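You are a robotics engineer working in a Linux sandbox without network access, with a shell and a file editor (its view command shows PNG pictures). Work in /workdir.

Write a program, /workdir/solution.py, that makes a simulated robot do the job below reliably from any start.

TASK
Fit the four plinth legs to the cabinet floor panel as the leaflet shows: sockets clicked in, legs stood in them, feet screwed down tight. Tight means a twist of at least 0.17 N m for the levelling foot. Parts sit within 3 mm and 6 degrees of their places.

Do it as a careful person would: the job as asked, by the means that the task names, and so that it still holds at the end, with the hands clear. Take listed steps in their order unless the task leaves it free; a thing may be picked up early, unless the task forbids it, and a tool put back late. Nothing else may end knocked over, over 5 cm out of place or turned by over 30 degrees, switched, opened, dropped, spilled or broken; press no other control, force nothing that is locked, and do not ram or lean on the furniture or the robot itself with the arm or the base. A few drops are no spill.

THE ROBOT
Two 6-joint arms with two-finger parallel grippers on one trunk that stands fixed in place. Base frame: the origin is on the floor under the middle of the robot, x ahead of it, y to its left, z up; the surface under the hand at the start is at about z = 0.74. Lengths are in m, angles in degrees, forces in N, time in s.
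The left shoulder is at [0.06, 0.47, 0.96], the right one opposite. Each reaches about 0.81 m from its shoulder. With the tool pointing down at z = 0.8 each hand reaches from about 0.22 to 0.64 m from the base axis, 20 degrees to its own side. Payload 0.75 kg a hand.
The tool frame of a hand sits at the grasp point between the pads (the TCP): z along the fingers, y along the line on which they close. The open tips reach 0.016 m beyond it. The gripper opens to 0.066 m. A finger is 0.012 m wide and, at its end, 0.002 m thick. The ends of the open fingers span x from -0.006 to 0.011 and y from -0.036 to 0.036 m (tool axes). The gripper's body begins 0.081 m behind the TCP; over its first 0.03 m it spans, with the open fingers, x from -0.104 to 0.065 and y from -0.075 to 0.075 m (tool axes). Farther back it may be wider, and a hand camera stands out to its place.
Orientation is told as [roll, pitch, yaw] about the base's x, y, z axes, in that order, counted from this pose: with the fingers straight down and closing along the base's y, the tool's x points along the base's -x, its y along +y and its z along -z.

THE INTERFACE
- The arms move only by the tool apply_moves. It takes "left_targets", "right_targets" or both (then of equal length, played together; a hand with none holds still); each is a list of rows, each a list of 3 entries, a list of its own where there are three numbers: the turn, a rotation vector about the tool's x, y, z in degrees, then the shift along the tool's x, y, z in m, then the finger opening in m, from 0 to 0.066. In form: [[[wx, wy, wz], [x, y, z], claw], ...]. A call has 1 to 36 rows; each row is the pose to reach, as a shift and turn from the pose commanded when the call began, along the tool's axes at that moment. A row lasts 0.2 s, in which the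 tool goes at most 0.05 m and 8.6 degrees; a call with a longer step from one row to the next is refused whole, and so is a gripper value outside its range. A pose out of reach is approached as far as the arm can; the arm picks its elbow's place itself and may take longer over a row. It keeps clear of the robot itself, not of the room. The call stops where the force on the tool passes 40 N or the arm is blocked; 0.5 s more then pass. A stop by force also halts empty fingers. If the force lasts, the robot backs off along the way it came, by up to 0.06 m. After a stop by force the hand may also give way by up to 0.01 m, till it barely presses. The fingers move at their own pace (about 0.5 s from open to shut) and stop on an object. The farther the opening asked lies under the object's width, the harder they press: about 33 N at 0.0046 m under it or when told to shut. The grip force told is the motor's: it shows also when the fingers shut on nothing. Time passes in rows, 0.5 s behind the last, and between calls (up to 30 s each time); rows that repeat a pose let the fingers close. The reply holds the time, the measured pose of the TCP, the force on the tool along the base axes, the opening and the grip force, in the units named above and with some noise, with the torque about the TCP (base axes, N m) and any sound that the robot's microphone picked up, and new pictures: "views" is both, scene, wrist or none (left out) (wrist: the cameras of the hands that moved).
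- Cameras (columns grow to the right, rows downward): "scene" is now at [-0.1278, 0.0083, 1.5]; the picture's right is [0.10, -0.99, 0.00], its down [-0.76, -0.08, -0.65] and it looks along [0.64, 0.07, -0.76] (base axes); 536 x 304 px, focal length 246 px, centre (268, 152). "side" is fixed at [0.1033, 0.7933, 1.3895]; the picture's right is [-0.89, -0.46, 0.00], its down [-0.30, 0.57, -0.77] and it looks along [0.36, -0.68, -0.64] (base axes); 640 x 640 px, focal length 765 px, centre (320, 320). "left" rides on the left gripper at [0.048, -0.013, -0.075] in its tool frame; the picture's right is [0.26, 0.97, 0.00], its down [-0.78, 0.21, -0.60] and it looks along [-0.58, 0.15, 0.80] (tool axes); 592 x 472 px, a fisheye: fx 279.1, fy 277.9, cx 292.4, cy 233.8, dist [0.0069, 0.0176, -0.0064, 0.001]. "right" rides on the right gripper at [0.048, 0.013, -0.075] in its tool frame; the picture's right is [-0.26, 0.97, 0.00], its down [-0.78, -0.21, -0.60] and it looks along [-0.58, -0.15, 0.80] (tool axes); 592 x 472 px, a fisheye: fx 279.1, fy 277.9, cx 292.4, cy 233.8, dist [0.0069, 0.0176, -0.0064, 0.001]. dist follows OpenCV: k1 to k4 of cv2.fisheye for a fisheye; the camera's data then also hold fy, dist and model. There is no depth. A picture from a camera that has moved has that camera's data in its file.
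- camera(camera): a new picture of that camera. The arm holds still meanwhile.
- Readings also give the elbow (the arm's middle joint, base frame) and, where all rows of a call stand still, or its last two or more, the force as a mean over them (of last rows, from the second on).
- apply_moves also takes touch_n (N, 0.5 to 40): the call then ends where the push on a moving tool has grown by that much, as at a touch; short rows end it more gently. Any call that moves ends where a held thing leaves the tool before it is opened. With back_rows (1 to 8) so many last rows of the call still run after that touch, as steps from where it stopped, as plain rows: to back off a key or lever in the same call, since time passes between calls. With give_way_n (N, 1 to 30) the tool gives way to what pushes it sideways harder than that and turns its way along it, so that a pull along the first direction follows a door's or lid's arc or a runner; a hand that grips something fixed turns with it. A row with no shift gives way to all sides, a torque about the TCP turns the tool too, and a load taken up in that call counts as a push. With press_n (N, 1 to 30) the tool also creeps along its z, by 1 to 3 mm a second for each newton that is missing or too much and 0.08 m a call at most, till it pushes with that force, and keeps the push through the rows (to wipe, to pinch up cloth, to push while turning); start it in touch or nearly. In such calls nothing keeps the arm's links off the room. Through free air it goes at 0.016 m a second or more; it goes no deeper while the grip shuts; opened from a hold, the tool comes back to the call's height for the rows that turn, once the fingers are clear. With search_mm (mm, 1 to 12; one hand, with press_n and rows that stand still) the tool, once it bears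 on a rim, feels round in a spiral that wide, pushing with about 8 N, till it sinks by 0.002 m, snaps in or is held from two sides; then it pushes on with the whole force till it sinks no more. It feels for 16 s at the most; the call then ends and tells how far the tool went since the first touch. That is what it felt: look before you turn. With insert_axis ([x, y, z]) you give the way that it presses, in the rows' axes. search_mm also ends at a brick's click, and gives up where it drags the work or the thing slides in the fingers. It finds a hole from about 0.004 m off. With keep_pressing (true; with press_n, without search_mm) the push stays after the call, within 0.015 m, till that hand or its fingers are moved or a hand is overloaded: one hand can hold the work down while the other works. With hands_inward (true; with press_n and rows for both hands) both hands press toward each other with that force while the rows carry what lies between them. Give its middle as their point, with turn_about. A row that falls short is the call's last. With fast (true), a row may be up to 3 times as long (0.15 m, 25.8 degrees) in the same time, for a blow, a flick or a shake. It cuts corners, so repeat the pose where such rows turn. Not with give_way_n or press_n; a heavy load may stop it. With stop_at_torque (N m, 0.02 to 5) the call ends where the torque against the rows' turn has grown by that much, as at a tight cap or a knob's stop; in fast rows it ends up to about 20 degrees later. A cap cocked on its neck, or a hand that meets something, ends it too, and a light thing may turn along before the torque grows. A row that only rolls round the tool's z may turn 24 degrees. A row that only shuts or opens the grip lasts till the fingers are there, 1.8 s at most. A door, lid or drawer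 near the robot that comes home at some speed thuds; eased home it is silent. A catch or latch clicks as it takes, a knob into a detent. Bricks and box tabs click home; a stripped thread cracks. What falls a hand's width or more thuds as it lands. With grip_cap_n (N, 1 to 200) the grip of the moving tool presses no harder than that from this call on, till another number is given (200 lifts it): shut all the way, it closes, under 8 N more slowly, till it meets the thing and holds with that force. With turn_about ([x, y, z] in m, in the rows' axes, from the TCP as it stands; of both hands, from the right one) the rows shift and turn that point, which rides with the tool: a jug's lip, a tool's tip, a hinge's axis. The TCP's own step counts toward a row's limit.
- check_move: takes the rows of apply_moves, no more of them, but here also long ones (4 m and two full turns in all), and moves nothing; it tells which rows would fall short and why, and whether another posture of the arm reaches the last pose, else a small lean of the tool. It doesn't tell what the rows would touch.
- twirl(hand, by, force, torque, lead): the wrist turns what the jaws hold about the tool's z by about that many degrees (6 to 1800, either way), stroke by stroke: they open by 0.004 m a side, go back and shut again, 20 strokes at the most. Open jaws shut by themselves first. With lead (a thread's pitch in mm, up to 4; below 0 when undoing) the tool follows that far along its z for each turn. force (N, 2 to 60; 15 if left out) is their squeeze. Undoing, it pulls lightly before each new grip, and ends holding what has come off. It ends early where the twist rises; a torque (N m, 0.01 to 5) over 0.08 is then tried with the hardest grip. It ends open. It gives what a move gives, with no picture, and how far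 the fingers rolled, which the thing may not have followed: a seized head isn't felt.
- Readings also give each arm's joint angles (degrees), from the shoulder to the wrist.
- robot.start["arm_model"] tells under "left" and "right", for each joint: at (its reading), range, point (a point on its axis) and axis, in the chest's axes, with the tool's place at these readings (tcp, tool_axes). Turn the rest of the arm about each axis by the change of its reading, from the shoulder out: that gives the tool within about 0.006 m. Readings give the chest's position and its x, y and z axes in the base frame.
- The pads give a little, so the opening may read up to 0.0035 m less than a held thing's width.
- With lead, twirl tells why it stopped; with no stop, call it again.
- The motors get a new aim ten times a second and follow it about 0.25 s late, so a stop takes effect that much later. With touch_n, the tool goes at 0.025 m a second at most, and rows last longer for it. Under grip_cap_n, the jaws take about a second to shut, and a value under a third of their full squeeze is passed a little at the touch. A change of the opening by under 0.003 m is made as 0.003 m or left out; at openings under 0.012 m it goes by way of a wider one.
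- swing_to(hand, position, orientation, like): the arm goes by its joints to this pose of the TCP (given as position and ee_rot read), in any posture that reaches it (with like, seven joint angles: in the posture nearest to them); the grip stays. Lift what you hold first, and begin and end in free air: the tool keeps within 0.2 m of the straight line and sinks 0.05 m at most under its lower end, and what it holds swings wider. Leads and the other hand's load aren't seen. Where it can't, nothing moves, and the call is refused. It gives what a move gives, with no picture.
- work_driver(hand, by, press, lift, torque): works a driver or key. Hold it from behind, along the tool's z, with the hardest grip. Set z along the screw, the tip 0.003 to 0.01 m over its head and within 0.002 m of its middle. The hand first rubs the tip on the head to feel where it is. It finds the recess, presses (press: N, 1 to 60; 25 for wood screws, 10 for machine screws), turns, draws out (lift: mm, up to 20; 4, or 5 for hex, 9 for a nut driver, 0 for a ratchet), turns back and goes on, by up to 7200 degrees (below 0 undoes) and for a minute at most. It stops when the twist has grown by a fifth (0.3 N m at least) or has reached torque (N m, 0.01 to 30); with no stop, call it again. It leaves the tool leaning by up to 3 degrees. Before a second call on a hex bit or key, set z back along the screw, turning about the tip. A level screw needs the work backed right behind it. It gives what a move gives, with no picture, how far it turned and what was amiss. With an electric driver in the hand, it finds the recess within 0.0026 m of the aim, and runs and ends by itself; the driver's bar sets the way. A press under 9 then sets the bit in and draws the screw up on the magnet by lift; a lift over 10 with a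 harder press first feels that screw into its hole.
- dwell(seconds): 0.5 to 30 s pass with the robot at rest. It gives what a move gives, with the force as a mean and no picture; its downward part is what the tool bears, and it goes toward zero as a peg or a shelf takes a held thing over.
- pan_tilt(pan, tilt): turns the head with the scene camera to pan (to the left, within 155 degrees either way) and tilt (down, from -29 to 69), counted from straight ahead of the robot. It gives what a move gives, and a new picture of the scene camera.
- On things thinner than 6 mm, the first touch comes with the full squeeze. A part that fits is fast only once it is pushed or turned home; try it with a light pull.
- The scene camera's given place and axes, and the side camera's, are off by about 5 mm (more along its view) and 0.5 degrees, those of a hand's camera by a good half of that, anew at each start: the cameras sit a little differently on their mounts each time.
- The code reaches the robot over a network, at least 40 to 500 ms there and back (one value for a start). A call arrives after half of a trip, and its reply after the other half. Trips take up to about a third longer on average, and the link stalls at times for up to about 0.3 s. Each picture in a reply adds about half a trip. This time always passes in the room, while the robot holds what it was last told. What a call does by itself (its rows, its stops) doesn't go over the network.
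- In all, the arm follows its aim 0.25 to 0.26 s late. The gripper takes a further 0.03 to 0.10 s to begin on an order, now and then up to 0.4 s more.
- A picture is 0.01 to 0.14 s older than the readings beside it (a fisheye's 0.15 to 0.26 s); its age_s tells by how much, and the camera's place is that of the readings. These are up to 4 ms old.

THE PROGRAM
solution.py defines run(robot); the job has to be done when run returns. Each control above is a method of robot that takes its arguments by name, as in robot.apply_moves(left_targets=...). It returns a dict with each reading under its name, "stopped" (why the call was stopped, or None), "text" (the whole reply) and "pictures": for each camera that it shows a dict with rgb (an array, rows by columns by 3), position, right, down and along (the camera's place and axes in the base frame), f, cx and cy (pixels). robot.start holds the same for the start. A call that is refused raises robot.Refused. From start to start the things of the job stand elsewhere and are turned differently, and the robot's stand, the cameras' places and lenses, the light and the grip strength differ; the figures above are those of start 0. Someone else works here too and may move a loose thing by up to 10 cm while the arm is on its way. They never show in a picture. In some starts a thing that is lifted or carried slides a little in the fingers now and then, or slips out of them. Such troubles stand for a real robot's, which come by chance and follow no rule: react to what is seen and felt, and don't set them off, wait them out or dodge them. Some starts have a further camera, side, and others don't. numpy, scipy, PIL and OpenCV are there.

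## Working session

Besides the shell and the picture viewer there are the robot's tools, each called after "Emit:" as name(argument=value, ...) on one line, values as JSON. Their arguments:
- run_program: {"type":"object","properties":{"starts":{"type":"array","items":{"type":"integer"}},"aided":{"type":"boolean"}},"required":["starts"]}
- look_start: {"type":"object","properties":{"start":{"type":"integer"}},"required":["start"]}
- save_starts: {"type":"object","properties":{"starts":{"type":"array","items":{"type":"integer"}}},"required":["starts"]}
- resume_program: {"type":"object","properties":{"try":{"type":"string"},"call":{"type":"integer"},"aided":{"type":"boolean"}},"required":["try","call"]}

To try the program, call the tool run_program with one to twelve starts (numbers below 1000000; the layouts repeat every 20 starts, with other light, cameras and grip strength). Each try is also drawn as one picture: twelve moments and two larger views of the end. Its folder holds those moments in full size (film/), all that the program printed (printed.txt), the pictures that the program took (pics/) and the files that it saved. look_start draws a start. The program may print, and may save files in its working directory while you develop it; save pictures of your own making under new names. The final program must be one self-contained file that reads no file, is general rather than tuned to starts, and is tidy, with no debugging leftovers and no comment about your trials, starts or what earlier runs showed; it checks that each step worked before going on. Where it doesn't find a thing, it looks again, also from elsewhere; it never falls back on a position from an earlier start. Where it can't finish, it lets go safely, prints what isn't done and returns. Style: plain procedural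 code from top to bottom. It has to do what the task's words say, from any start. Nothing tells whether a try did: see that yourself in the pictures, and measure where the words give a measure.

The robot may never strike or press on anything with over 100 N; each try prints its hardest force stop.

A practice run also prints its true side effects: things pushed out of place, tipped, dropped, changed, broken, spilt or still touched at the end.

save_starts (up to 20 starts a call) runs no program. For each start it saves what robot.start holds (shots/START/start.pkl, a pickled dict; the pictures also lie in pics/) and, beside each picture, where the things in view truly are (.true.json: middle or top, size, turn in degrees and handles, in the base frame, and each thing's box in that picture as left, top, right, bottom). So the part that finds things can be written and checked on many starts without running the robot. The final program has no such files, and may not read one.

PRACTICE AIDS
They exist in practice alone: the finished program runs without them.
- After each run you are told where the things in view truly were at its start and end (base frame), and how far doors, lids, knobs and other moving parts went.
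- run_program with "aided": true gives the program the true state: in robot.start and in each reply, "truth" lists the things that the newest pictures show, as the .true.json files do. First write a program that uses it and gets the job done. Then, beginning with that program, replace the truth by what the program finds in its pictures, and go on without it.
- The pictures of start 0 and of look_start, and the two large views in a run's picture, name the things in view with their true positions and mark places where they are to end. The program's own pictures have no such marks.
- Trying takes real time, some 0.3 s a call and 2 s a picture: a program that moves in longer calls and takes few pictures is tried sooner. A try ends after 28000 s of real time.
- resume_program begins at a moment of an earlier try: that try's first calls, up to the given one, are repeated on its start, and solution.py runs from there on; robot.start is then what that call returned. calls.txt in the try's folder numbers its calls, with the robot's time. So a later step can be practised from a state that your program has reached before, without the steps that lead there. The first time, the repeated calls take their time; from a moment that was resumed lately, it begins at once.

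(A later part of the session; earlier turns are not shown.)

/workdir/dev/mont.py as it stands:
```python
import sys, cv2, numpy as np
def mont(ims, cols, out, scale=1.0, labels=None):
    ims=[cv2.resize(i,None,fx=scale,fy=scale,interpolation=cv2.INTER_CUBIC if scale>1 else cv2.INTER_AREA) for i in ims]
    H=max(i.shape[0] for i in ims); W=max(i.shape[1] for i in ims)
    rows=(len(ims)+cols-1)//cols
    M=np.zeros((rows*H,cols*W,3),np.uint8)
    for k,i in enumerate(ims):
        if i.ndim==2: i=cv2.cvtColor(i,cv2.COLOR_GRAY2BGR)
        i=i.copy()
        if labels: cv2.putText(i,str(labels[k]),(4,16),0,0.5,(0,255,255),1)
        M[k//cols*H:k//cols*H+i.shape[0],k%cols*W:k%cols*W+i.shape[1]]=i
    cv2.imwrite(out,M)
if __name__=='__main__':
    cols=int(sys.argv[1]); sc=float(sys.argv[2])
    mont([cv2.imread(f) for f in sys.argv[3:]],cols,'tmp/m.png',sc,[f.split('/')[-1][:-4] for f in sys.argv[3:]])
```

```bash
cd /workdir; cat dev/b_vision.py; cat dev/t_off.py; cat dev/off.sh
```

```text
# ---------------------------------------------------------------- pictures

def pixels(view, points):
    """Where points, given in the camera's frame, show in the picture."""
    x, y, z = np.moveaxis(points, -1, 0)
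    if view.get("model") == "fisheye":
        radius = np.maximum(np.hypot(x, y), 1e-9)
        angle = np.arctan2(radius, z)
        scale = angle * np.polyval([*view["dist"][::-1], 1], np.minimum(angle, 1.5) ** 2) / radius
    else:
        scale = 1 / np.maximum(z, 1e-6)
    return np.stack([view["cx"] + view["f"] * x * scale, view["cy"] + view.get("fy", view["f"]) * y * scale], -1)


def fisheye_rays(view, spots):
    x, y = (spots[..., 0] - view["cx"]) / view["f"], (spots[..., 1] - view["cy"]) / view["fy"]
    bent = np.maximum(np.hypot(x, y), 1e-9)
    angle = bent
    for _ in range(6):
        angle = bent / np.polyval([*view["dist"][::-1], 1], angle ** 2)
    return np.stack([x * np.sin(angle) / bent, y * np.sin(angle) / bent, np.cos(angle)], -1)


def sample(image, spots):
    """Image values at pixel positions of any shape; 0 outside the image."""
    listed = np.clip(spots.reshape(-1, 2), -10, 5000).astype(np.float32)
    padded = np.vstack([listed, np.zeros((-len(listed) % 512 or 512, 2), np.float32)]).reshape(-1, 512, 2)
    values = cv2.remap(image, padded, None, cv2.INTER_LINEAR)
    return values.reshape(-1, *image.shape[2:])[:len(listed)].reshape(spots.shape[:-1] + image.shape[2:])


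def ramp(values, low, high):
    return np.clip((values - low) / (high - low), 0, 1)


def stated_pose(picture):
    stated = pose(picture["position"])
    stated[:3, :3] = Rotation.from_matrix(np.array([picture[axis] for axis in ("right", "down", "along")]).T).as_matrix()
    return stated


# Edge channels, as mixes of red, green and blue: parts against wood or panel, plain shade, panel against wood.
AGAINST_GROUND, SHADE, WHITENESS = range(3)
CHANNELS = np.array([(1.4, 0.3, -0.7), (0.3, 0.4, 0.3), (-0.3, 0.2, 1.1)], np.float32).T


def make_view(picture, blockers=()):
    """A picture with its colours scaled by the table's, and with what is known to block the sight."""
    rgb = picture["rgb"].astype(np.float32)
    red, green, blue = np.moveaxis(rgb, -1, 0)
    wooden = (red > 60) & (blue < 0.64 * red) & (green > 0.55 * red) & (green < 0.9 * red)
    table = np.median(rgb[wooden], 0) if wooden.sum() > 500 else np.array([180, 139, 90])
    image = (rgb / table * (1.0, 0.77, 0.5)).astype(np.float32)
    red, _, blue = np.moveaxis(cv2.GaussianBlur(image, (0, 0), 0.7), -1, 0)
    warm = ramp((red - blue) / (red + 0.05), 0.2, 0.32)
    colours = {"wood": warm * ramp(red, 0.35, 0.5),
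               "white": (1 - warm) * ramp(red, 0.7, 0.9),
               "dark": 1 - ramp(red, 0.4, 0.55),
               "grey": (1 - warm) * ramp(red, 0.25, 0.38) * (1 - ramp(red, 0.8, 1.0))}
    colours["plastic"] = np.maximum(colours["dark"], colours["grey"])
    colours["ground"] = np.maximum(colours["wood"], colours["white"])
    view = dict(picture, image=image @ CHANNELS, blockers=list(blockers))
    clear = np.ones(red.shape, np.float32)
    if view.get("model") == "fisheye":
        spots = np.moveaxis(np.mgrid[1.5:red.shape[1]:4, 1.5:red.shape[0]:4], 0, -1).swapaxes(0, 1)
        rays = fisheye_rays(view, spots)
        free = ~hidden(rays.reshape(-1, 3), view["blockers"]).reshape(spots.shape[:2]) & (rays[..., 2] > 0.53)
        clear = cv2.resize(free.astype(np.float32), red.shape[::-1])
    view["colours"] = {name: ((2 * share - 1) * clear).astype(np.float32) for name, share in colours.items()}
    view["clear"] = clear
    return view


# ---------------------------------------------------------------- shapes as a camera sees them

def hull(points, margin):
    """The planes round a convex body, moved outward by the margin."""
    planes = np.unique(ConvexHull(points).equations.round(7), axis=0)
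    return planes - (0, 0, 0, margin)


def prism_hull(outline, bottom, top, margin):
    outline = outline[::max(1, len(outline) // 24)]
    return hull([(x, y, z) for x, y in outline for z in (bottom, top)], margin)


OUTER_HULLS = {kind: [prism_hull(*prism, 0.0008) for prism in prisms] for kind, prisms in PRISMS.items()}
INNER_HULLS = {kind: [prism_hull(*prism, -0.0003) for prism in prisms] for kind, prisms in PRISMS.items()}


def finger_hulls(opening):
    return [hull((np.array(points) / 1000 + (0, opening / 2, 0)) * (1, side, 1), 0.0008)
            for points in FINGER_HULLS for side in (-1, 1)]


def placed(hulls, frame):
    return [planes @ inv(frame) for planes in hulls]


def hidden(points, hulls):
    """Which points, given in the camera's frame, lie behind or within one of the bodies."""
    result = np.zeros(len(points), bool)
    for planes in hulls:
        slope = points @ planes[:, :3].T
        crossing = -planes[:, 3] / np.where(np.abs(slope) < 1e-12, 1e-12, slope)
        enter = np.where(slope < 0, crossing, 0).max(1)
        leave = np.where(slope >= 0, crossing, 1).min(1)
        result |= np.maximum(enter, 0) < np.minimum(leave, 1)
    return result


def along_edge(start, end, outward, channel, sign, spacing):
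    """Rows of: point, direction, outward direction, colour channel, sign of the outward step in it."""
    start, end = np.array(start, float), np.array(end, float)
    length = norm(end - start)
    count = max(1, round(length / spacing))
    rows = np.tile(np.r_[start, (end - start) / length, outward, channel, sign], (count, 1))
    rows[:, :3] += (np.arange(count)[:, None] + 0.5) / count * (end - start)
    return rows


def edges_of(kind, eye):
    """The edges of one thing that show from the eye, in the thing's frame."""
    if kind == "panel":
        contour = crease = (WHITENESS, -1, 0.004)
    else:
        contour, crease = (AGAINST_GROUND, 1, 0.0025), (SHADE, -1, 0.0025)
    found = []
    for index, (outline, bottom, top) in enumerate(PRISMS[kind]):
        ends = np.roll(outline, -1, 0)
        normals = (ends - outline)[:, ::-1] * (1, -1)
        facing = ((eye[:2] - outline) * normals).sum(1) > 0
        upper, lower = (top, bottom) if eye[2] > top else (bottom, top)
        rows = []
        for i, (a, b) in enumerate(zip(outline, ends)):
            outward = (*normals[i] / norm(normals[i]), 0)
            if not facing[i] or kind in ("panel", "socket"):
                rows.append(along_edge((*a, upper), (*b, upper), outward, *(crease if facing[i] else contour)))
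            if facing[i] and kind != "panel":
                rows.append(along_edge((*a, lower), (*b, lower), outward, *contour))
            if facing[i] != facing[i - 1] and kind != "panel":
                rows.append(along_edge((*a, bottom), (*a, top), (*a / norm(a), 0), *contour))
        rows = np.vstack(rows)
        others = placed([planes for k, planes in enumerate(INNER_HULLS[kind]) if k != index], pose(-eye))
        found.append(rows[~hidden(rows[:, :3] - eye, others)])
    for outline, height in OPENINGS[kind] if eye[2] > PRISMS[kind][-1][2] else []:
        for a, b in zip(outline, np.roll(outline, -1, 0)):
            inward = (b - a)[::-1] * (-1, 1) / norm(b - a)
            found.append(along_edge((*a, height), (*b, height), (*inward, 0), *crease))
    return np.vstack(found)


def group_edges(group, eye):
    """The edges of a group, a list of (kind, pose), that show from the eye."""
    found = []
    for index, (kind, frame) in enumerate(group):
        rows = edges_of(kind, carry(inv(frame), eye))
        rows[:, :9] = (rows[:, :9].reshape(-1, 3) @ frame[:3, :3].T).reshape(-1, 9)
        rows[:, :3] += frame[:3, 3]
        others = [planes for k, (other, place) in enumerate(group) if k != index and other != "panel"
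                  for planes in placed(OUTER_HULLS[other], pose(-eye) @ place)]
        found.append(rows[~hidden(rows[:, :3] - eye, others)])
    return np.vstack(found)


def finger_edges(opening):
    rows = []
    for side in (-1, 1):
        for start, end, outward in FINGER_EDGES:
            a, b = ((np.array(point) / 1000 + (0, opening / 2, 0)) * (1, side, 1) for point in (start, end))
            rows.append(along_edge(a, b, np.array(outward) * (1, side, 1), SHADE, 1, norm(b - a) / 16)[2:-2])
    return np.vstack(rows)


# ---------------------------------------------------------------- fine fit to edges

def match_edges(view, rows, frame, reach, blockers):
    """For each visible edge point: the nearest like step in the picture, within reach (pixels)."""
    points = carry(frame, rows[:, :3])
    spots = pixels(view, points)
    height, width = view["clear"].shape
    visible = ((spots > 4) & (spots < (width - 5, height - 5))).all(1) & (points[:, 2] > 0.53 * norm(points, axis=1))
    visible &= ~hidden(points, blockers)
    rows, spots = rows[visible], spots[visible]
    tangent = pixels(view, carry(frame, rows[:, :3] + 1e-4 * rows[:, 3:6])) - spots
    tangent /= np.maximum(norm(tangent, axis=1, keepdims=True), 1e-12)
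    normal = tangent[:, ::-1] * (1, -1)
    outward = pixels(view, carry(frame, rows[:, :3] + 1e-4 * rows[:, 6:9])) - spots
    normal *= np.where((outward * normal).sum(1) < 0, -1, 1)[:, None]
    offsets = np.arange(-reach - 1.5, reach + 1.6, 0.5)
    lines = spots[:, None] + offsets[:, None] * normal[:, None]
    profile = sum(sample(view["image"], lines + k * tangent[:, None]) for k in (-1, 0, 1)) / 3
    profile = profile[np.arange(len(rows)), :, rows[:, 9].astype(int)]
    step = (profile[:, 4:] - profile[:, :-4]) * rows[:, 10:11]
    contrast = step / (profile[:, 4:] + profile[:, :-4] + 0.3)
    before, peak, after, offsets = step[:, :-2], step[:, 1:-1], step[:, 2:], offsets[3:-3]
    merit = np.minimum(contrast[:, 1:-1], 0.2) * np.exp(-(offsets / reach) ** 2)
    merit *= (peak >= before) & (peak > after) & (contrast[:, 1:-1] > 0.03)
    if blockers and reach > 4:
        merit *= sample(view["clear"], lines[:, 3:-3]) > 0.3
    best = np.arange(len(rows)), merit.argmax(1)
    bend = np.minimum(before[best] - 2 * peak[best] + after[best], -1e-9)
    found = offsets[best[1]] + 0.25 * np.clip((before[best] - after[best]) / bend, -1, 1)
    weight = np.where(merit[best] > 0, ramp(contrast[:, 1:-1][best], 0.02, 0.1), 0)
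    return rows, spots + found[:, None] * normal, normal, weight


def fit_edges(view, edges, place, spread, reaches, blockers=None):
    """Find the numbers x, expected within +-spread, for which the edges at place(x) match the picture.

    edges(eye) lists the edges and place(x) is their pose in the camera's frame. Returns x, how many
    edge points match and what share of the visible ones that is.
    """
    blockers = view["blockers"] if blockers is None else blockers
    spread = np.array(spread, float)
    x = np.zeros(len(spread))
    for reach in reaches:
        frame = place(x * spread)
        rows, targets, normal, weight = match_edges(view, edges(inv(frame)[:3, 3]), frame, reach, blockers)
        if (weight > 0).sum() < 8:
            return x * spread, 0, 0.0
        tolerance = max(0.5, reach / 4)

        def misfit(values):
            return ((pixels(view, carry(place(values * spread), rows[:, :3])) - targets) * normal).sum(1)

        for _ in range(4):
            error = misfit(x)
            slope = np.stack([(misfit(x + nudge) - error) / 0.01 for nudge in np.eye(len(x)) * 0.01], 1)
            trust = weight / (1 + (error / tolerance) ** 2) / (1.5 * tolerance) ** 2
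            x = x - np.linalg.solve(slope.T @ (slope * trust[:, None]) + np.eye(len(x)), slope.T @ (trust * error) + x)
    matched = int(((weight > 0) & (np.abs(misfit(x)) < 1.0)).sum())
    trace_fit(view, rows, targets, weight, misfit(x), place(x * spread))  # DEV
    return x * spread, matched, matched / len(rows)


# ---------------------------------------------------------------- coarse search by colour

def colour_probes(group, eye):
    """Points on and round a group, with the colour that each should show: {(colour, z): [(x, y, weight)]}."""
    listed = []
    for kind, frame in group:
        if kind == "panel":
            for colour, margin, z in (("white", -0.009, 0.0), ("wood", 0.012, -0.018)):
                corners = rectangle(PANEL_HALF[0] + margin, PANEL_HALF[1] + margin)
                rim = [a + (b - a) * t for a, b in zip(corners, np.roll(corners, -1, 0)) for t in np.arange(12) / 12]
                listed += [(colour, carry(frame, (x, y, z)), 1.0) for x, y in rim]
            continue
        if kind == "leg":
            inner = [("plastic", (x, y, z)) for z in (0.026, 0.103) for x, y in polygon(8, 0.012)]
            inner += [("grey", (x, y, 0.03)) for x, y in polygon(4, 0.01, 45)]
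            outer = [(x, y, z) for z in (0.024, 0.104) for x, y in polygon(16, 0.024)]
        else:
            radius, z = (0.022, 0.004) if kind == "socket" else (0.019, 0.033)
            inner = [("dark", (x, y, z)) for x, y in np.vstack([polygon(9, radius), polygon(3, 0.008)])]
            outer = [(x, y, z - 0.003) for x, y in polygon(16, radius + 0.014)]
        listed += [(colour, carry(frame, point), 1.0) for colour, point in inner]
        listed += [("ground", carry(frame, point), 1.0) for point in outer]
    bodies = [planes for kind, frame in group if kind != "panel"
              for planes in placed(OUTER_HULLS[kind], pose(-eye) @ frame)]
    covered = hidden(np.array([point - eye for _, point, _ in listed]) * 1.5, bodies)
    probes = {}
    for (colour, point, weight), behind in zip(listed, covered):
        if colour in ("dark", "grey", "plastic") or not behind:
            probes.setdefault((colour, round(point[2], 3)), []).append((point[0], point[1], weight))
    return probes


def search(view, camera, group, guess, span, turn, cell=0.003):
    """The best place for a group within span (x, y) and turn of the guess.

    Returns the place, the score there (1 is a full match, 0 none) and the share of it that is in sight.
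    """
    probes = colour_probes(group, carry(inv(guess), camera[:3, 3]))
    radius = max(math.hypot(x, y) for points in probes.values() for x, y, _ in points)
    border = int(radius / cell) + 2
    nx, ny = (int(half / cell) + 1 for half in span)
    grid = np.moveaxis(np.mgrid[-nx - border:nx + border + 1, -ny - border:ny + border + 1, 0:1], 0, -1)[:, :, 0] * cell
    maps = {}
    for colour, z in probes:
        spots = pixels(view, carry(inv(camera), grid + guess[:3, 3] + (0, 0, z)))
        maps[colour, z] = cv2.blur(sample(view["colours"][colour], spots), (3, 3))
    total = sum(weight for points in probes.values() for _, _, weight in points)
    steps = int(turn / math.degrees(2 * cell / radius))
    best, best_score = guess, -1.0
    for yaw in yaw_of(guess) + np.linspace(-turn, turn, 2 * steps + 1) * (steps > 0):
        score = np.zeros((2 * nx + 1, 2 * ny + 1), np.float32)
        rotation = flat(0, 0, 0, yaw)[:2, :2]
        for key, points in probes.items():
            for x, y, weight in points:
                i, j = np.rint(rotation @ (x, y) / cell).astype(int) + border
                score += weight * maps[key][i:i + 2 * nx + 1, j:j + 2 * ny + 1]
        i, j = np.unravel_index(score.argmax(), score.shape)
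        if score[i, j] / total > best_score:
            best_score = float(score[i, j] / total)
            best = flat(*guess[:3, 3] + ((i - nx) * cell, (j - ny) * cell, 0), yaw)
    points = np.array([(x, y, z) for (_, z), listed in probes.items() for x, y, _ in listed])
    return best, best_score, float(sample(view["clear"], pixels(view, carry(inv(camera) @ best, points))).mean())
import pickle, json, sys, time
np.set_printoptions(precision=4, suppress=True, linewidth=220)
sys.path.insert(0, '/workdir/dev')
from mont import mont
FITS = []
def trace_fit(view, rows, targets, weight, err, frame):
    FITS.append((view, rows, targets, weight, err, frame))
def draw(fits, zoom=2, box=None, gamma=0.6, mask=False):
    view = fits[0][0]
    im = (255 * (view['rgb'][..., ::-1] / 255.) ** gamma).astype(np.uint8)
    if mask: im[..., 2] = np.where(view['clear'] < 0.5, np.minimum(im[..., 2].astype(int) + 50, 255), im[..., 2])
    im = cv2.resize(im, None, fx=zoom, fy=zoom, interpolation=cv2.INTER_CUBIC)
    for view, rows, targets, weight, err, frame in fits:
        for q, w, e in zip(pixels(view, carry(frame, rows[:, :3])), weight, err):
            cv2.circle(im, tuple(int(v) for v in ((q + 0.5) * zoom - 0.5) * 16), 14, (255, 0, 0) if w == 0 else (0, 255, 0) if abs(e) < 1 else (0, 0, 255), -1, cv2.LINE_AA, 4)
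    if box: im = im[box[1] * zoom:box[3] * zoom, box[0] * zoom:box[2] * zoom]
    return im
def read_pose(r, h):
    T = pose(r[h + '_position']); T[:3, :3] = Rotation.from_euler('xyz', r[h + '_ee_rot'], degrees=True).as_matrix() @ DOWN[:3, :3]
    return T
def truth(s):
    t = {}
    for c in ['scene', 'left', 'right', 'side']:
        for x in json.load(open(f'/workdir/shots/{s}/pics/000_{c}.true.json'))['things']: t[(x['name'], tuple(x['centre']))] = x
    return list(t.values())
RACK = [(k, flat(x, s * RACK_COLUMN, z)) for k, (x, z) in RACK_ROWS.items() for s in (-1, 1)]
def fit_mount(pic, r, h):
    M = inv(read_pose(r, h)) @ stated_pose(pic)
    place = lambda x: inv(pose(x[:3]) @ M @ pose(turn=x[3:]))
    x, n, q = fit_edges(make_view(pic), lambda eye: finger_edges(r[h + '_grip_width']), place, [0.003] * 3 + [0.3] * 3, (24, 16, 8, 4, 2), [])
    return inv(place(x)), x, n, q
#!/bin/bash
cd /workdir; cat dev/a_head.py dev/b_vision.py dev/t_off.py $1 > tmp/_off.py; shift; python3 tmp/_off.py "$@"
```

```bash
cd /workdir; cat dev/lib0.py; cat tmp/cal.py; cat dev/mont.py
```

```text
import math, pickle
import numpy as np, cv2
from scipy.spatial.transform import Rotation as Rot
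np.set_printoptions(precision=4, suppress=True, linewidth=200)
R0 = np.diag([-1.0, 1.0, -1.0])
S = {}
LOG = []
def rot(rpy):
    return Rot.from_euler('xyz', rpy, degrees=True).as_matrix() @ R0
def rpy_of(R):
    return Rot.from_matrix(R @ R0).as_euler('xyz', degrees=True)
def note(r, tag='', args=None):
    if 'left_position' in r:
        S['last'] = r
    LOG.append((tag, args, {k: v for k, v in r.items() if k != 'arm_model'}))
    for t in r.get('truth', []) or []:
        pass
    return r
def pose(h):
    r = S['last']
    return np.array(r[h + '_position']), rot(r[h + '_ee_rot'])
def show(h, tag=''):
    r = S['last']
    print(tag, 't', r['time'], h, r[h + '_position'], r[h + '_ee_rot'], 'F', r[h + '_force'], 'M', r[h + '_moment'], 'g', r[h + '_grip_width'], r[h + '_gripper_force'], r['stopped'])
def rows_for(dp, dw, grip, step=0.04, astep=8.0, hold=0):
    n = max(1, int(math.ceil(max(np.linalg.norm(dp) / step, np.linalg.norm(dw) / astep))))
    rows = [[[float(x) for x in np.array(dw) * k / n], [float(x) for x in np.array(dp) * k / n], grip] for k in range(1, n + 1)]
    return rows + [rows[-1]] * hold
def rel(h, dp, dw=(0, 0, 0), grip=None, step=0.04, astep=8.0, hold=0, views='none', tag='rel', **kw):
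    """dp, dw in base axes"""
    p, R = pose(h)
    if grip is not None:
        S[h + 'g'] = grip
    rows = rows_for(R.T @ np.array(dp, float), R.T @ np.array(dw, float), S.get(h + 'g', 0.066), step, astep, hold)
    r = S['robot'].apply_moves(**{h + '_targets': rows}, views=views, **kw)
    return note(r, tag, dict(h=h, dp=dp, dw=dw, rows=rows, kw=kw))
def goto(h, pos, rpy=None, n=1, **kw):
    for i in range(n):
        p, R = pose(h)
        dw = np.zeros(3) if rpy is None else Rot.from_matrix(rot(rpy) @ R.T).as_rotvec(degrees=True)
        r = rel(h, np.array(pos) - p, dw, **kw)
    return r
def cam(c, tag='cam'):
    return note(S['robot'].camera(camera=c), tag)
def begin(robot):
    S['robot'] = robot
    note(robot.start, 'start')
def dump():
    pickle.dump(LOG, open('log.pkl', 'wb'))
def things(name, r=None):
    r = r or S['robot'].start
    return [t for t in r['truth'] if t['name'] == name]
import sys; sys.path.insert(0,'dev')
from vis0 import *
from scipy.optimize import least_squares
JI=[0,1,3,4,5,6]
def screws(model,q):
    T=frame([0,0,0.96]); out=[]
    for j in JI:
        a=np.array(model['axis'][j]); p=np.array(model['point'][j])
        out.append((T[:3,:3]@a,apply(T,p)))
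        R=turn(a*(q[j]-model['at'][j])); T=T@frame(p-R@p,R)
    return out
def true_tool(Tt,sc,d):
    T=np.eye(4)
    for (a,p),x in zip(sc,d):
        R=turn(a*x); T=T@frame(p-R@p,R)
    return T@Tt
def grav(sc,Tt):
    pts=[(sc[1][1]+sc[2][1])/2,(sc[2][1]+sc[4][1])/2,(sc[4][1]+Tt[:3,3])/2]; m=[0.8,0.8,0.9]; first=[1,2,4]
    return np.array([sum(np.dot(sc[j][0],np.cross(pts[k]-sc[j][1],[0,0,-9.81*m[k]])) for k in range(3) if j<=first[k] or (k==2)) for j in range(6)])
if __name__=='__main__':
  for st in sys.argv[1:]:
    L=pickle.load(open(f'runs/{st}/log.pkl','rb'))
    am=pickle.load(open(f'shots/{int(st.split("start")[1])}/start.pkl','rb'))['arm_model']
    P=[t for t in L[0][2]['truth'] if 'panel' in t['name']][0]
    W=frame(P['centre'][:2]+[0.758],turn([0,0,P['yaw']+90]))
    for hand in ('right','left'):
        D=[]
        for tag,a,r in L[1:]:
            if not r.get('pictures') or a['h']!=hand: continue
            pic=r['pictures'][hand]; C=cam_pose(pic); Tt=tool_pose(r,hand)
            f=fit_panel(pic,inv(C)@W)
            if f is None or f[1]['rms']>0.2: print('bad'); continue
            sc=screws(am[hand],r[hand+'_joint angles'])
            D.append((pic,Tt,C,sc,grav(sc,Tt),f))
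        def cam(x,d,mode):
            pic,Tt,C,sc,g,f=d
            dq=x[:6]+(g*np.array([0,x[15],x[16],x[17],x[17],0]) if mode else 0)
            return true_tool(Tt,sc,dq)@frame(x[6:9]*1e-3,turn(x[9:12]))@inv(Tt)@C
        def Wp(x): return W@frame([x[12]*1e-3,x[13]*1e-3,0],turn([0,0,x[14]]))
        for mode in (0,1):
            def res(x):
                o=[x/np.array([3]*6+[3]*3+[.4]*3+[10,10,1]+[1,1,1])*0.3]
                for d in D:
                    i=d[5][1]; k=i['w']>0.3
                    o.append((((pixels(d[0],apply(inv(cam(x,d,mode))@Wp(x),i['P']))-i['tg'])*i['ng']).sum(1)+0.35*(i['K']==0))[k]*0.3)
                return np.concatenate(o)
            s=least_squares(res,np.zeros(18)); x=s.x
            E=[]
            for d in D:
                Cm=cam(x,d,mode); Cv=Wp(x)@inv(d[5][0]); tcp=(inv(d[2])@d[1])[:,3]
                E.append(np.r_[((Cv@tcp)-(Cm@tcp))[:3]*1e3,rotvec(Cv[:3,:3]@Cm[:3,:3].T)])
            print(st,hand,mode,'px rms',round(np.sqrt(np.mean(s.fun[18:]**2))/0.3,2),'dq',x[:6].round(2),'mount',x[6:12].round(2),'W',x[12:15].round(1),'sag',x[15:].round(2),'rms',np.sqrt((np.array(E)**2).mean(0)).round(2))
            if mode and hand=="right" and len(sys.argv)==2:
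                for d,e in zip(D,E): print("   ",d[1][:3,3].round(2),e.round(2),"sd",d[5][1]["sd"].round(2),d[4].round(2)[1:5])
import sys, cv2, numpy as np
def mont(ims, cols, out, scale=1.0, labels=None):
    ims=[cv2.resize(i,None,fx=scale,fy=scale,interpolation=cv2.INTER_CUBIC if scale>1 else cv2.INTER_AREA) for i in ims]
    H=max(i.shape[0] for i in ims); W=max(i.shape[1] for i in ims)
    rows=(len(ims)+cols-1)//cols
    M=np.zeros((rows*H,cols*W,3),np.uint8)
    for k,i in enumerate(ims):
        if i.ndim==2: i=cv2.cvtColor(i,cv2.COLOR_GRAY2BGR)
        i=i.copy()
        if labels: cv2.putText(i,str(labels[k]),(4,16),0,0.5,(0,255,255),1)
        M[k//cols*H:k//cols*H+i.shape[0],k%cols*W:k%cols*W+i.shape[1]]=i
    cv2.imwrite(out,M)
if __name__=='__main__':
    cols=int(sys.argv[1]); sc=float(sys.argv[2])
    mont([cv2.imread(f) for f in sys.argv[3:]],cols,'tmp/m.png',sc,[f.split('/')[-1][:-4] for f in sys.argv[3:]])
```

View /workdir/start0/pics/000_scene.png

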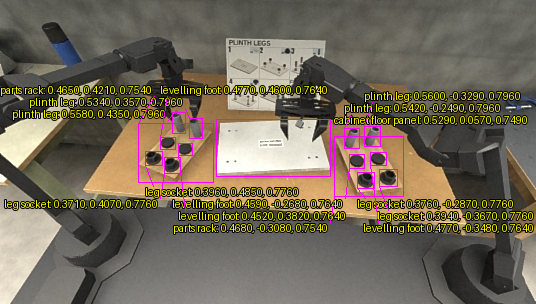

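View /workdir/start0/pics/000_side.png

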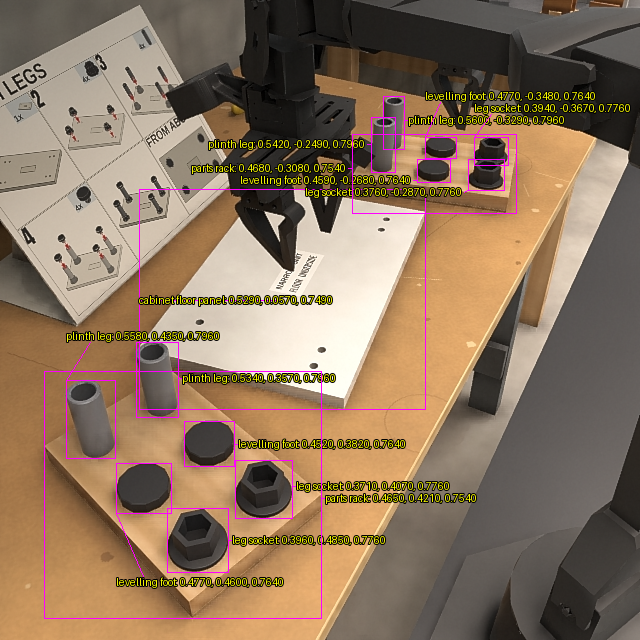

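View /workdir/start0/pics/000_left.png

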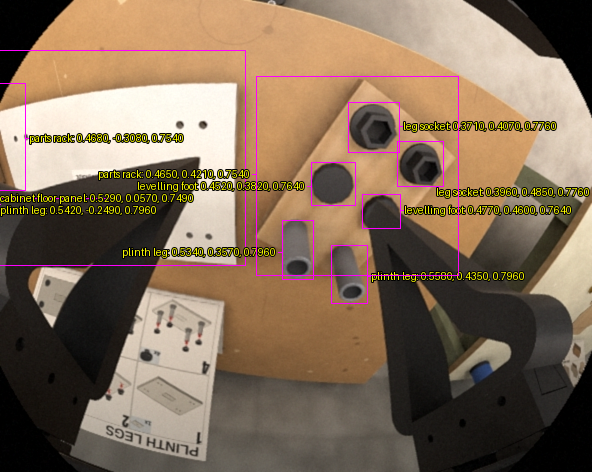

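```bash
cd /workdir; cat tmp/t1.py; cat tmp/t2.py; cat shots/0/pics/000_scene.true.json | head -c 3000; python3 -c "
import pickle
s=pickle.load(open('shots/0/start.pkl','rb'))
for k,v in s.items():
    if k=='pictures':
        for c,p in v.items(): print(c,{a:b for a,b in p.items() if a!='rgb'})
    else: print(k,v)
"
```

```text
for s in range(20):
    r = pickle.load(open(f'shots/{s}/start.pkl', 'rb')); T = truth(s)
    out = f'{s} '
    for h in HANDS:
        pic = r['pictures'][h]; t0 = time.time()
        M, x, n, q = fit_mount(pic, r, h)
        out += f' | {h[0]} fing {q:.2f}'
        if h == 'left':
            view = make_view(pic, placed(finger_hulls(OPEN), inv(M))); C = read_pose(r, h) @ M
            g, sc, vis = search(view, C, RACK, flat(0.5, 0.4, RACK_Z), (0.15, 0.15), 45)
            k = [t for t in T if 'rack' in t['name'] and t['centre'][1] > 0][0]
            out += f' rack {sc:.2f}/{vis:.2f} d {np.round((g[:2,3]-k["centre"][:2])*1e3)} {yaw_of(g)-k["yaw"]-90:.0f} {time.time()-t0:.1f}s'
    pic = r['pictures']['scene']; view = make_view(pic); C = stated_pose(pic); t0 = time.time()
    g, sc, vis = search(view, C, [('panel', np.eye(4))], flat(0.5, 0, PANEL_Z), (0.25, 0.35), 45, 0.004)
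    k = [t for t in T if 'panel' in t['name']][0]
    out += f' | scene panel {sc:.2f} d {np.round((g[:2,3]-k["centre"][:2])*1e3)} {yaw_of(g)-k["yaw"]-90:.0f}'
    for sd in (1, -1):
        g, sc, vis = search(view, C, RACK, flat(0.5, sd * 0.38, RACK_Z), (0.25, 0.3), 45, 0.004)
        k = [t for t in T if 'rack' in t['name'] and t['centre'][1] * sd > 0]
        out += f' rack {sc:.2f} ' + (f'd {np.round((g[:2,3]-k[0]["centre"][:2])*1e3)} {yaw_of(g)-k[0]["yaw"]-90:.0f}' if k else '')
    print(out, f'{time.time()-t0:.1f}s')
L = pickle.load(open('runs/004_start0/log.pkl', 'rb'))
r0 = L[0][2]; h = 'left'
M, x, n, q = fit_mount(r0['pictures'][h], r0, h); print(x, q)
shots = []
for tag, a, r in L:
    if 'left_position' in r: last = r
    if tag == 'cam' and 'left' in r['pictures']: shots.append((r['pictures']['left'], last))
parts = {'socket': flat(0.371, 0.407, 0.768, -17), 'foot': flat(0.452, 0.382, 0.746, -17), 'leg': flat(0.534, 0.357, 0.744, -17)}
def one(k, kind):
    pic, r = shots[k]; C = read_pose(r, h) @ M
    view = make_view(pic, placed(finger_hulls(r[h + '_grip_width']), inv(M)))
    g, sc, vis = search(view, C, [(kind, np.eye(4))], parts[kind], (0.02, 0.02), 0, 0.0015)
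    place = lambda x: inv(C) @ g @ pose(x[:3], x[3:])
    x, n, q = fit_edges(view, lambda eye: group_edges([(kind, np.eye(4))], eye), place, [0.003, .003, .004, 2, 2, 4], (10, 6, 3, 2, 2))
    return g, sc, x, n, q
if __name__ == '__main__':
    ims = []
    for k, kind in ((0, 'socket'), (1, 'socket'), (2, 'socket'), (5, 'foot'), (6, 'foot'), (7, 'foot'), (10, 'leg'), (11, 'leg'), (12, 'leg')):
        g, sc, x, n, q = one(k, kind)
        print(kind, round(sc, 2), ((g @ pose(x[:3]))[:3, 3] - parts[kind][:3, 3]) * 1e3, x[3:], n, round(q, 2))
        if k not in (0, 5, 10): ims.append(draw(FITS[-1:], 3, (190, 105, 390, 305), mask=True))
    mont(ims, 3, 'tmp/m.png')
{"time_s": 0.0, "things": [{"name": "cabinet floor panel", "centre": [0.529, 0.057, 0.749], "size": [0.42, 0.265, 0.018], "yaw": -81.0, "tilt": 0, "foot_top_z": [0.74, 0.758], "box": [216, 119, 330, 176]}, {"name": "plinth leg", "centre": [0.558, 0.435, 0.796], "size": [0.034, 0.034, 0.105], "yaw": -107.0, "tilt": 0, "foot_top_z": [0.744, 0.849], "box": [172, 112, 185, 133]}, {"name": "plinth leg", "centre": [0.542, -0.249, 0.796], "size": [0.034, 0.034, 0.105], "yaw": -77.0, "tilt": 0, "foot_top_z": [0.744, 0.849], "box": [344, 128, 359, 148]}, {"name": "plinth leg", "centre": [0.534, 0.357, 0.796], "size": [0.034, 0.034, 0.105], "yaw": -107.0, "tilt": 0, "foot_top_z": [0.744, 0.849], "box": [189, 118, 202, 138]}, {"name": "plinth leg", "centre": [0.56, -0.329, 0.796], "size": [0.034, 0.034, 0.105], "yaw": -77.0, "tilt": 0, "foot_top_z": [0.744, 0.849], "box": [364, 126, 380, 146]}, {"name": "leg socket", "centre": [0.396, 0.485, 0.776], "size": [0.056, 0.056, 0.039], "yaw": -107.0, "tilt": 0, "foot_top_z": [0.757, 0.796], "box": [145, 151, 162, 165]}, {"name": "levelling foot", "centre": [0.477, 0.46, 0.764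], "size": [0.052, 0.052, 0.037], "yaw": -107.0, "tilt": 0, "foot_top_z": [0.746, 0.783], "box": [160, 137, 175, 149]}, {"name": "leg socket", "centre": [0.376, -0.287, 0.776], "size": [0.056, 0.056, 0.039], "yaw": -77.0, "tilt": 0, "foot_top_z": [0.757, 0.796], "box": [357, 172, 374, 188]}, {"name": "levelling foot", "centre": [0.459, -0.268, 0.764], "size": [0.052, 0.052, 0.037], "yaw": -77.0, "tilt": 0, "foot_top_z": [0.746, 0.783], "box": [349, 154, 364, 168]}, {"name": "leg socket", "centre": [0.371, 0.407, 0.776], "size": [0.056, 0.056, 0.039], "yaw": -107.0, "tilt": 0, "foot_top_z": [0.757, 0.796], "box": [164, 157, 180, 173]}, {"name": "levelling foot", "centre": [0.452, 0.382, 0.764], "size": [0.052, 0.052, 0.037], "yaw": -107.0, "tilt": 0, "foot_top_z": [0.746, 0.783], "box": [178, 143, 192, 155]}, {"name": "leg socket", "centre": [0.394, -0.367, 0.776], "size": [0.056, 0.056, 0.039], "yaw": -77.0, "tilt": 0, "foot_top_z": [0.757, 0.796], "box": [379, 169, 397, 186]}, {"name": "levelling foot", "centre": [0.477, -0.348, 0.764], "size": [0.052, 0.052, 0.037], "yaw": -77.0, "tilt": 0, "foot_top_z": [0.746, 0.783], "box": [370, 152, 386, 165]}, {"name": "parts rack", "centre": [0.465, 0.421, 0.754], "size": [0.164, 0.25, 0.028], "yaw": -107.0, "tilt": 0, "foot_top_z": [0.74, 0.768], "box": [138, 123, 213, 182]}, {"name": "parts rack", "centre": [0.468, -0.308, 0.754], "size": [0.164, 0.25, 0.028], "yaw": -77.0, "tilt": 0, "foot_top_z": [0.74, 0.768], "box": [334, 136, 403, 196]}]}stopped None
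text time: 0.0
left_position: [0.3794, 0.3007, 1.0129]
left_ee_rot: [0.5, 0.9, -0.1]
left_force: [-0.2, 0.0, 0.3]
left_moment: [0.0, 0.01, -0.01]
left_grip_width: 0.066
left_gripper_force: 0.1
left_joint angles: [27.9, 1.7, 0.0, 97.0, 0.0, 82.3, 27.8]
left_elbow: [0.1201, 0.438, 1.2582]
right_position: [0.3496, -0.0371, 1.0011]
right_ee_rot: [-1.2, 0.8, 0.4]
right_force: [-0.7, -0.2, 0.1]
right_moment: [0.0, 0.0, -0.03]
right_grip_width: 0.066
right_gripper_force: 0.0
right_joint angles: [56.2, 37.0, 0.0, 45.9, 0.0, 98.5, 55.8]
right_elbow: [0.187, -0.28, 1.164]
chest position: [-0.0, 0.0, 0.9602]
chest axes: [[1.0, 0.0, 0.0], [0.0, 1.0, 0.0], [0.0, 0.0, 1.0]]
head pan, tilt: [6.0, 49.6]
time 0.0
left_position [0.3794, 0.3007, 1.0129]
left_ee_rot [0.5, 0.9, -0.1]
left_force [-0.2, 0.0, 0.3]
left_moment [0.0, 0.01, -0.01]
left_grip_width 0.066
left_gripper_force 0.1
left_joint angles [27.9, 1.7, 0.0, 97.0, 0.0, 82.3, 27.8]
left_elbow [0.1201, 0.438, 1.2582]
right_position [0.3496, -0.0371, 1.0011]
right_ee_rot [-1.2, 0.8, 0.4]
right_force [-0.7, -0.2, 0.1]
right_moment [0.0, 0.0, -0.03]
right_grip_width 0.066
right_gripper_force 0.0
right_joint angles [56.2, 37.0, 0.0, 45.9, 0.0, 98.5, 55.8]
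right_elbow [0.187, -0.28, 1.164]
chest position [-0.0, 0.0, 0.9602]
chest axes [[1.0, 0.0, 0.0], [0.0, 1.0, 0.0], [0.0, 0.0, 1.0]]
head pan, tilt [6.0, 49.6]
scene {'position': array([-0.1278,  0.0083,  1.5   ]), 'right': array([ 0.105 , -0.9945,  0.    ]), 'down': array([-0.757 , -0.0799, -0.6485]), 'along': array([ 0.6449,  0.0681, -0.7613]), 'f': 246.3, 'cx': 268.0, 'cy': 152.0, 'age_s': 0.018}
right {'position': array([ 0.3014, -0.0224,  1.0758]), 'right': array([ 0.2489,  0.9683, -0.024 ]), 'down': array([ 0.7851, -0.1872,  0.5905]), 'along': array([ 0.5672, -0.1658, -0.8067]), 'f': 279.1, 'cx': 292.4, 'cy': 233.8, 'fy': 277.9, 'dist': array([ 0.0069,  0.0176, -0.0064,  0.001 ]), 'model': 'fisheye', 'age_s': 0.226}
left {'position': array([0.3317, 0.2871, 1.088 ]), 'right': array([-0.2544,  0.9671,  0.0107]), 'down': array([0.7847, 0.1999, 0.5868]), 'along': array([ 0.5653,  0.1577, -0.8097]), 'f': 279.1, 'cx': 292.4, 'cy': 233.8, 'fy': 277.9, 'dist': array([ 0.0069,  0.0176, -0.0064,  0.001 ]), 'model': 'fisheye', 'age_s': 0.23}
side {'position': array([0.1033, 0.7933, 1.3895]), 'right': array([-0.8856, -0.4644,  0.    ]), 'down': array([-0.299 ,  0.5703, -0.7651]), 'along': array([ 0.3553, -0.6776, -0.6439]), 'f': 765.4, 'cx': 320.0, 'cy': 320.0, 'age_s': 0.025}
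arm_model {'left': {'at': [27.92, 1.67, 0.0, 97.04, 0.02, 82.29, 27.75], 'range': [[-175.0, 175.0], [-104.0, 70.0], [0.0, 0.0], [2.0, 178.0], [-175.0, 175.0], [-105.0, 126.0], [-175.0, 175.0]], 'point': [[0.06, 0.47, -0.048], [0.06, 0.47, 0.0], [0.06, 0.47, 0.0], [0.1203, 0.438, 0.2981], [0.295, 0.3455, 0.2678], [0.3824, 0.2992, 0.2527], [0.3807, 0.3, 0.148]], 'axis': [[0.0, 0.0, -1.0], [0.4682, 0.8836, 0.0], [0.0, 0.0, 0.0], [0.4682, 0.8836, 0.0], [-0.8734, 0.4628, 0.1515], [0.4682, 0.8836, -0.0003], [0.0156, -0.0079, 0.9998]], 'slides': [False, False, False, False, False, False, False], 'tcp': [0.3793, 0.3008, 0.053], 'tool_axes': [[-0.9999, 0.002, 0.0149], [0.0021, 1.0, 0.0079], [-0.0148, 0.0079, -0.9999]]}, 'right': {'at': [56.21, 37.03, 0.0, 45.85, 0.03, 98.55, 55.8], 'range': [[-175.0, 175.0], [-104.0, 70.0], [0.0, 0.0], [2.0, 178.0], [-175.0, 175.0], [-105.0, 126.0], [-175.0, 175.0]], 'point': [[0.06, -0.47, -0.0481], [0.06, -0.47, 0.0], [0.06, -0.47, 0.0], [0.1869, -0.2803, 0.2036], [0.2973, -0.1154, 0.2284], [0.3525, -0.0329, 0.2408], [0.351, -0.0351, 0.1361]], 'axis': [[0.0, 0.0, 1.0], [-0.8311, 0.5561, 0.0], [0.0, 0.0, 0.0], [-0.8311, 0.5561, 0.0], [0.5518, 0.8247, 0.1239], [-0.8311, 0.5561, 0.0006], [-0.0144, -0.0205, -0.9997]], 'slides': [False, False, False, False, False, False, False], 'tcp': [0.3497, -0.037, 0.0411], 'tool_axes': [[-0.9999, -0.0063, 0.0137], [-0.0066, 0.9998, -0.0204], [-0.0136, -0.0205, -0.9997]]}}
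```

```bash
cd /workdir; df -h . | tail -1; du -sh runs/*; ls runs/008_start3 runs/008_start3/pics | head -40; head -c 1500 runs/008_start3/calls.txt; echo; ls runs/005_start0/pics | head; cat runs/005_start0/pics/*1_*.json | head -c 900; echo; head -30 runs/005_start0/printed.txt | cut -c1-220
```

```text
/dev/vda        252G  2.1G   80G   3% /
5.9M	runs/002_start0
21M	runs/003_start0
36M	runs/004_start0
113M	runs/005_start0
115M	runs/005_start3
116M	runs/005_start9
49M	runs/006_start13
48M	runs/006_start4
50M	runs/006_start9
11M	runs/007_start3
13M	runs/008_start3
runs/008_start3:
calls.txt
film
film.png
log.pkl
pics
printed.txt
solution.py

runs/008_start3/pics:
000_left.json
000_left.png
000_right.json
000_right.png
000_scene.json
000_scene.png
000_side.json
000_side.png
014_scene.json
014_scene.png
022_scene.json
022_scene.png
024_scene.json
024_scene.png
026_scene.json
026_scene.png
028_scene.json
028_scene.png
1 2.6 s apply_moves
2 5.2 s apply_moves
3 6.9 s apply_moves
4 8.6 s apply_moves
5 10.4 s apply_moves
6 12.1 s apply_moves
7 14.1 s apply_moves
8 15.8 s apply_moves
9 17.5 s apply_moves
10 19.4 s apply_moves
11 19.7 s camera
12 20.9 s apply_moves
13 22.3 s apply_moves
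14 23.7 s apply_moves
15 25.2 s apply_moves
16 27.1 s apply_moves
17 29.3 s apply_moves
18 29.5 s camera
19 31.9 s apply_moves
20 32.1 s camera
21 34.4 s apply_moves
22 34.6 s camera
23 37.0 s apply_moves
24 37.2 s camera
25 38.7 s apply_moves

000_left.json
000_left.png
000_right.json
000_right.png
000_scene.json
000_scene.png
000_side.json
000_side.png
003_right.json
003_right.png
{"position": [0.3896, -0.07, 0.9058], "right": [0.0938, 0.9956, -0.0105], "down": [0.8088, -0.0701, 0.584], "along": [0.5807, -0.0633, -0.8117], "f": 279.1, "cx": 292.4, "cy": 233.8, "fy": 277.9, "dist": [0.0069, 0.0176, -0.0064, 0.001], "model": "fisheye", "age_s": 0.219}{"position": [0.3942, -0.0714, 0.9012], "right": [0.1024, 0.9946, -0.0165], "down": [0.8112, -0.0738, 0.58], "along": [0.5757, -0.0728, -0.8144], "f": 279.1, "cx": 292.4, "cy": 233.8, "fy": 277.9, "dist": [0.0069, 0.0176, -0.0064, 0.001], "model": "fisheye", "age_s": 0.209}{"position": [0.3921, -0.0675, 0.8846], "right": [0.1018, 0.9946, 0.0214], "down": [0.7907, -0.094, 0.6049], "along": [0.6037, -0.0447, -0.796], "f": 279.1, "cx": 292.4, "cy": 233.8, "fy": 277.9, "dist": [0.0069, 0.0176, -0.0064, 0.001], "model": "fisheye", "age_s": 0.214}{"position": [0.3887, 0.2003, 0.9109], "right": [0.2694, 0.963, 0.0089], "down":
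```

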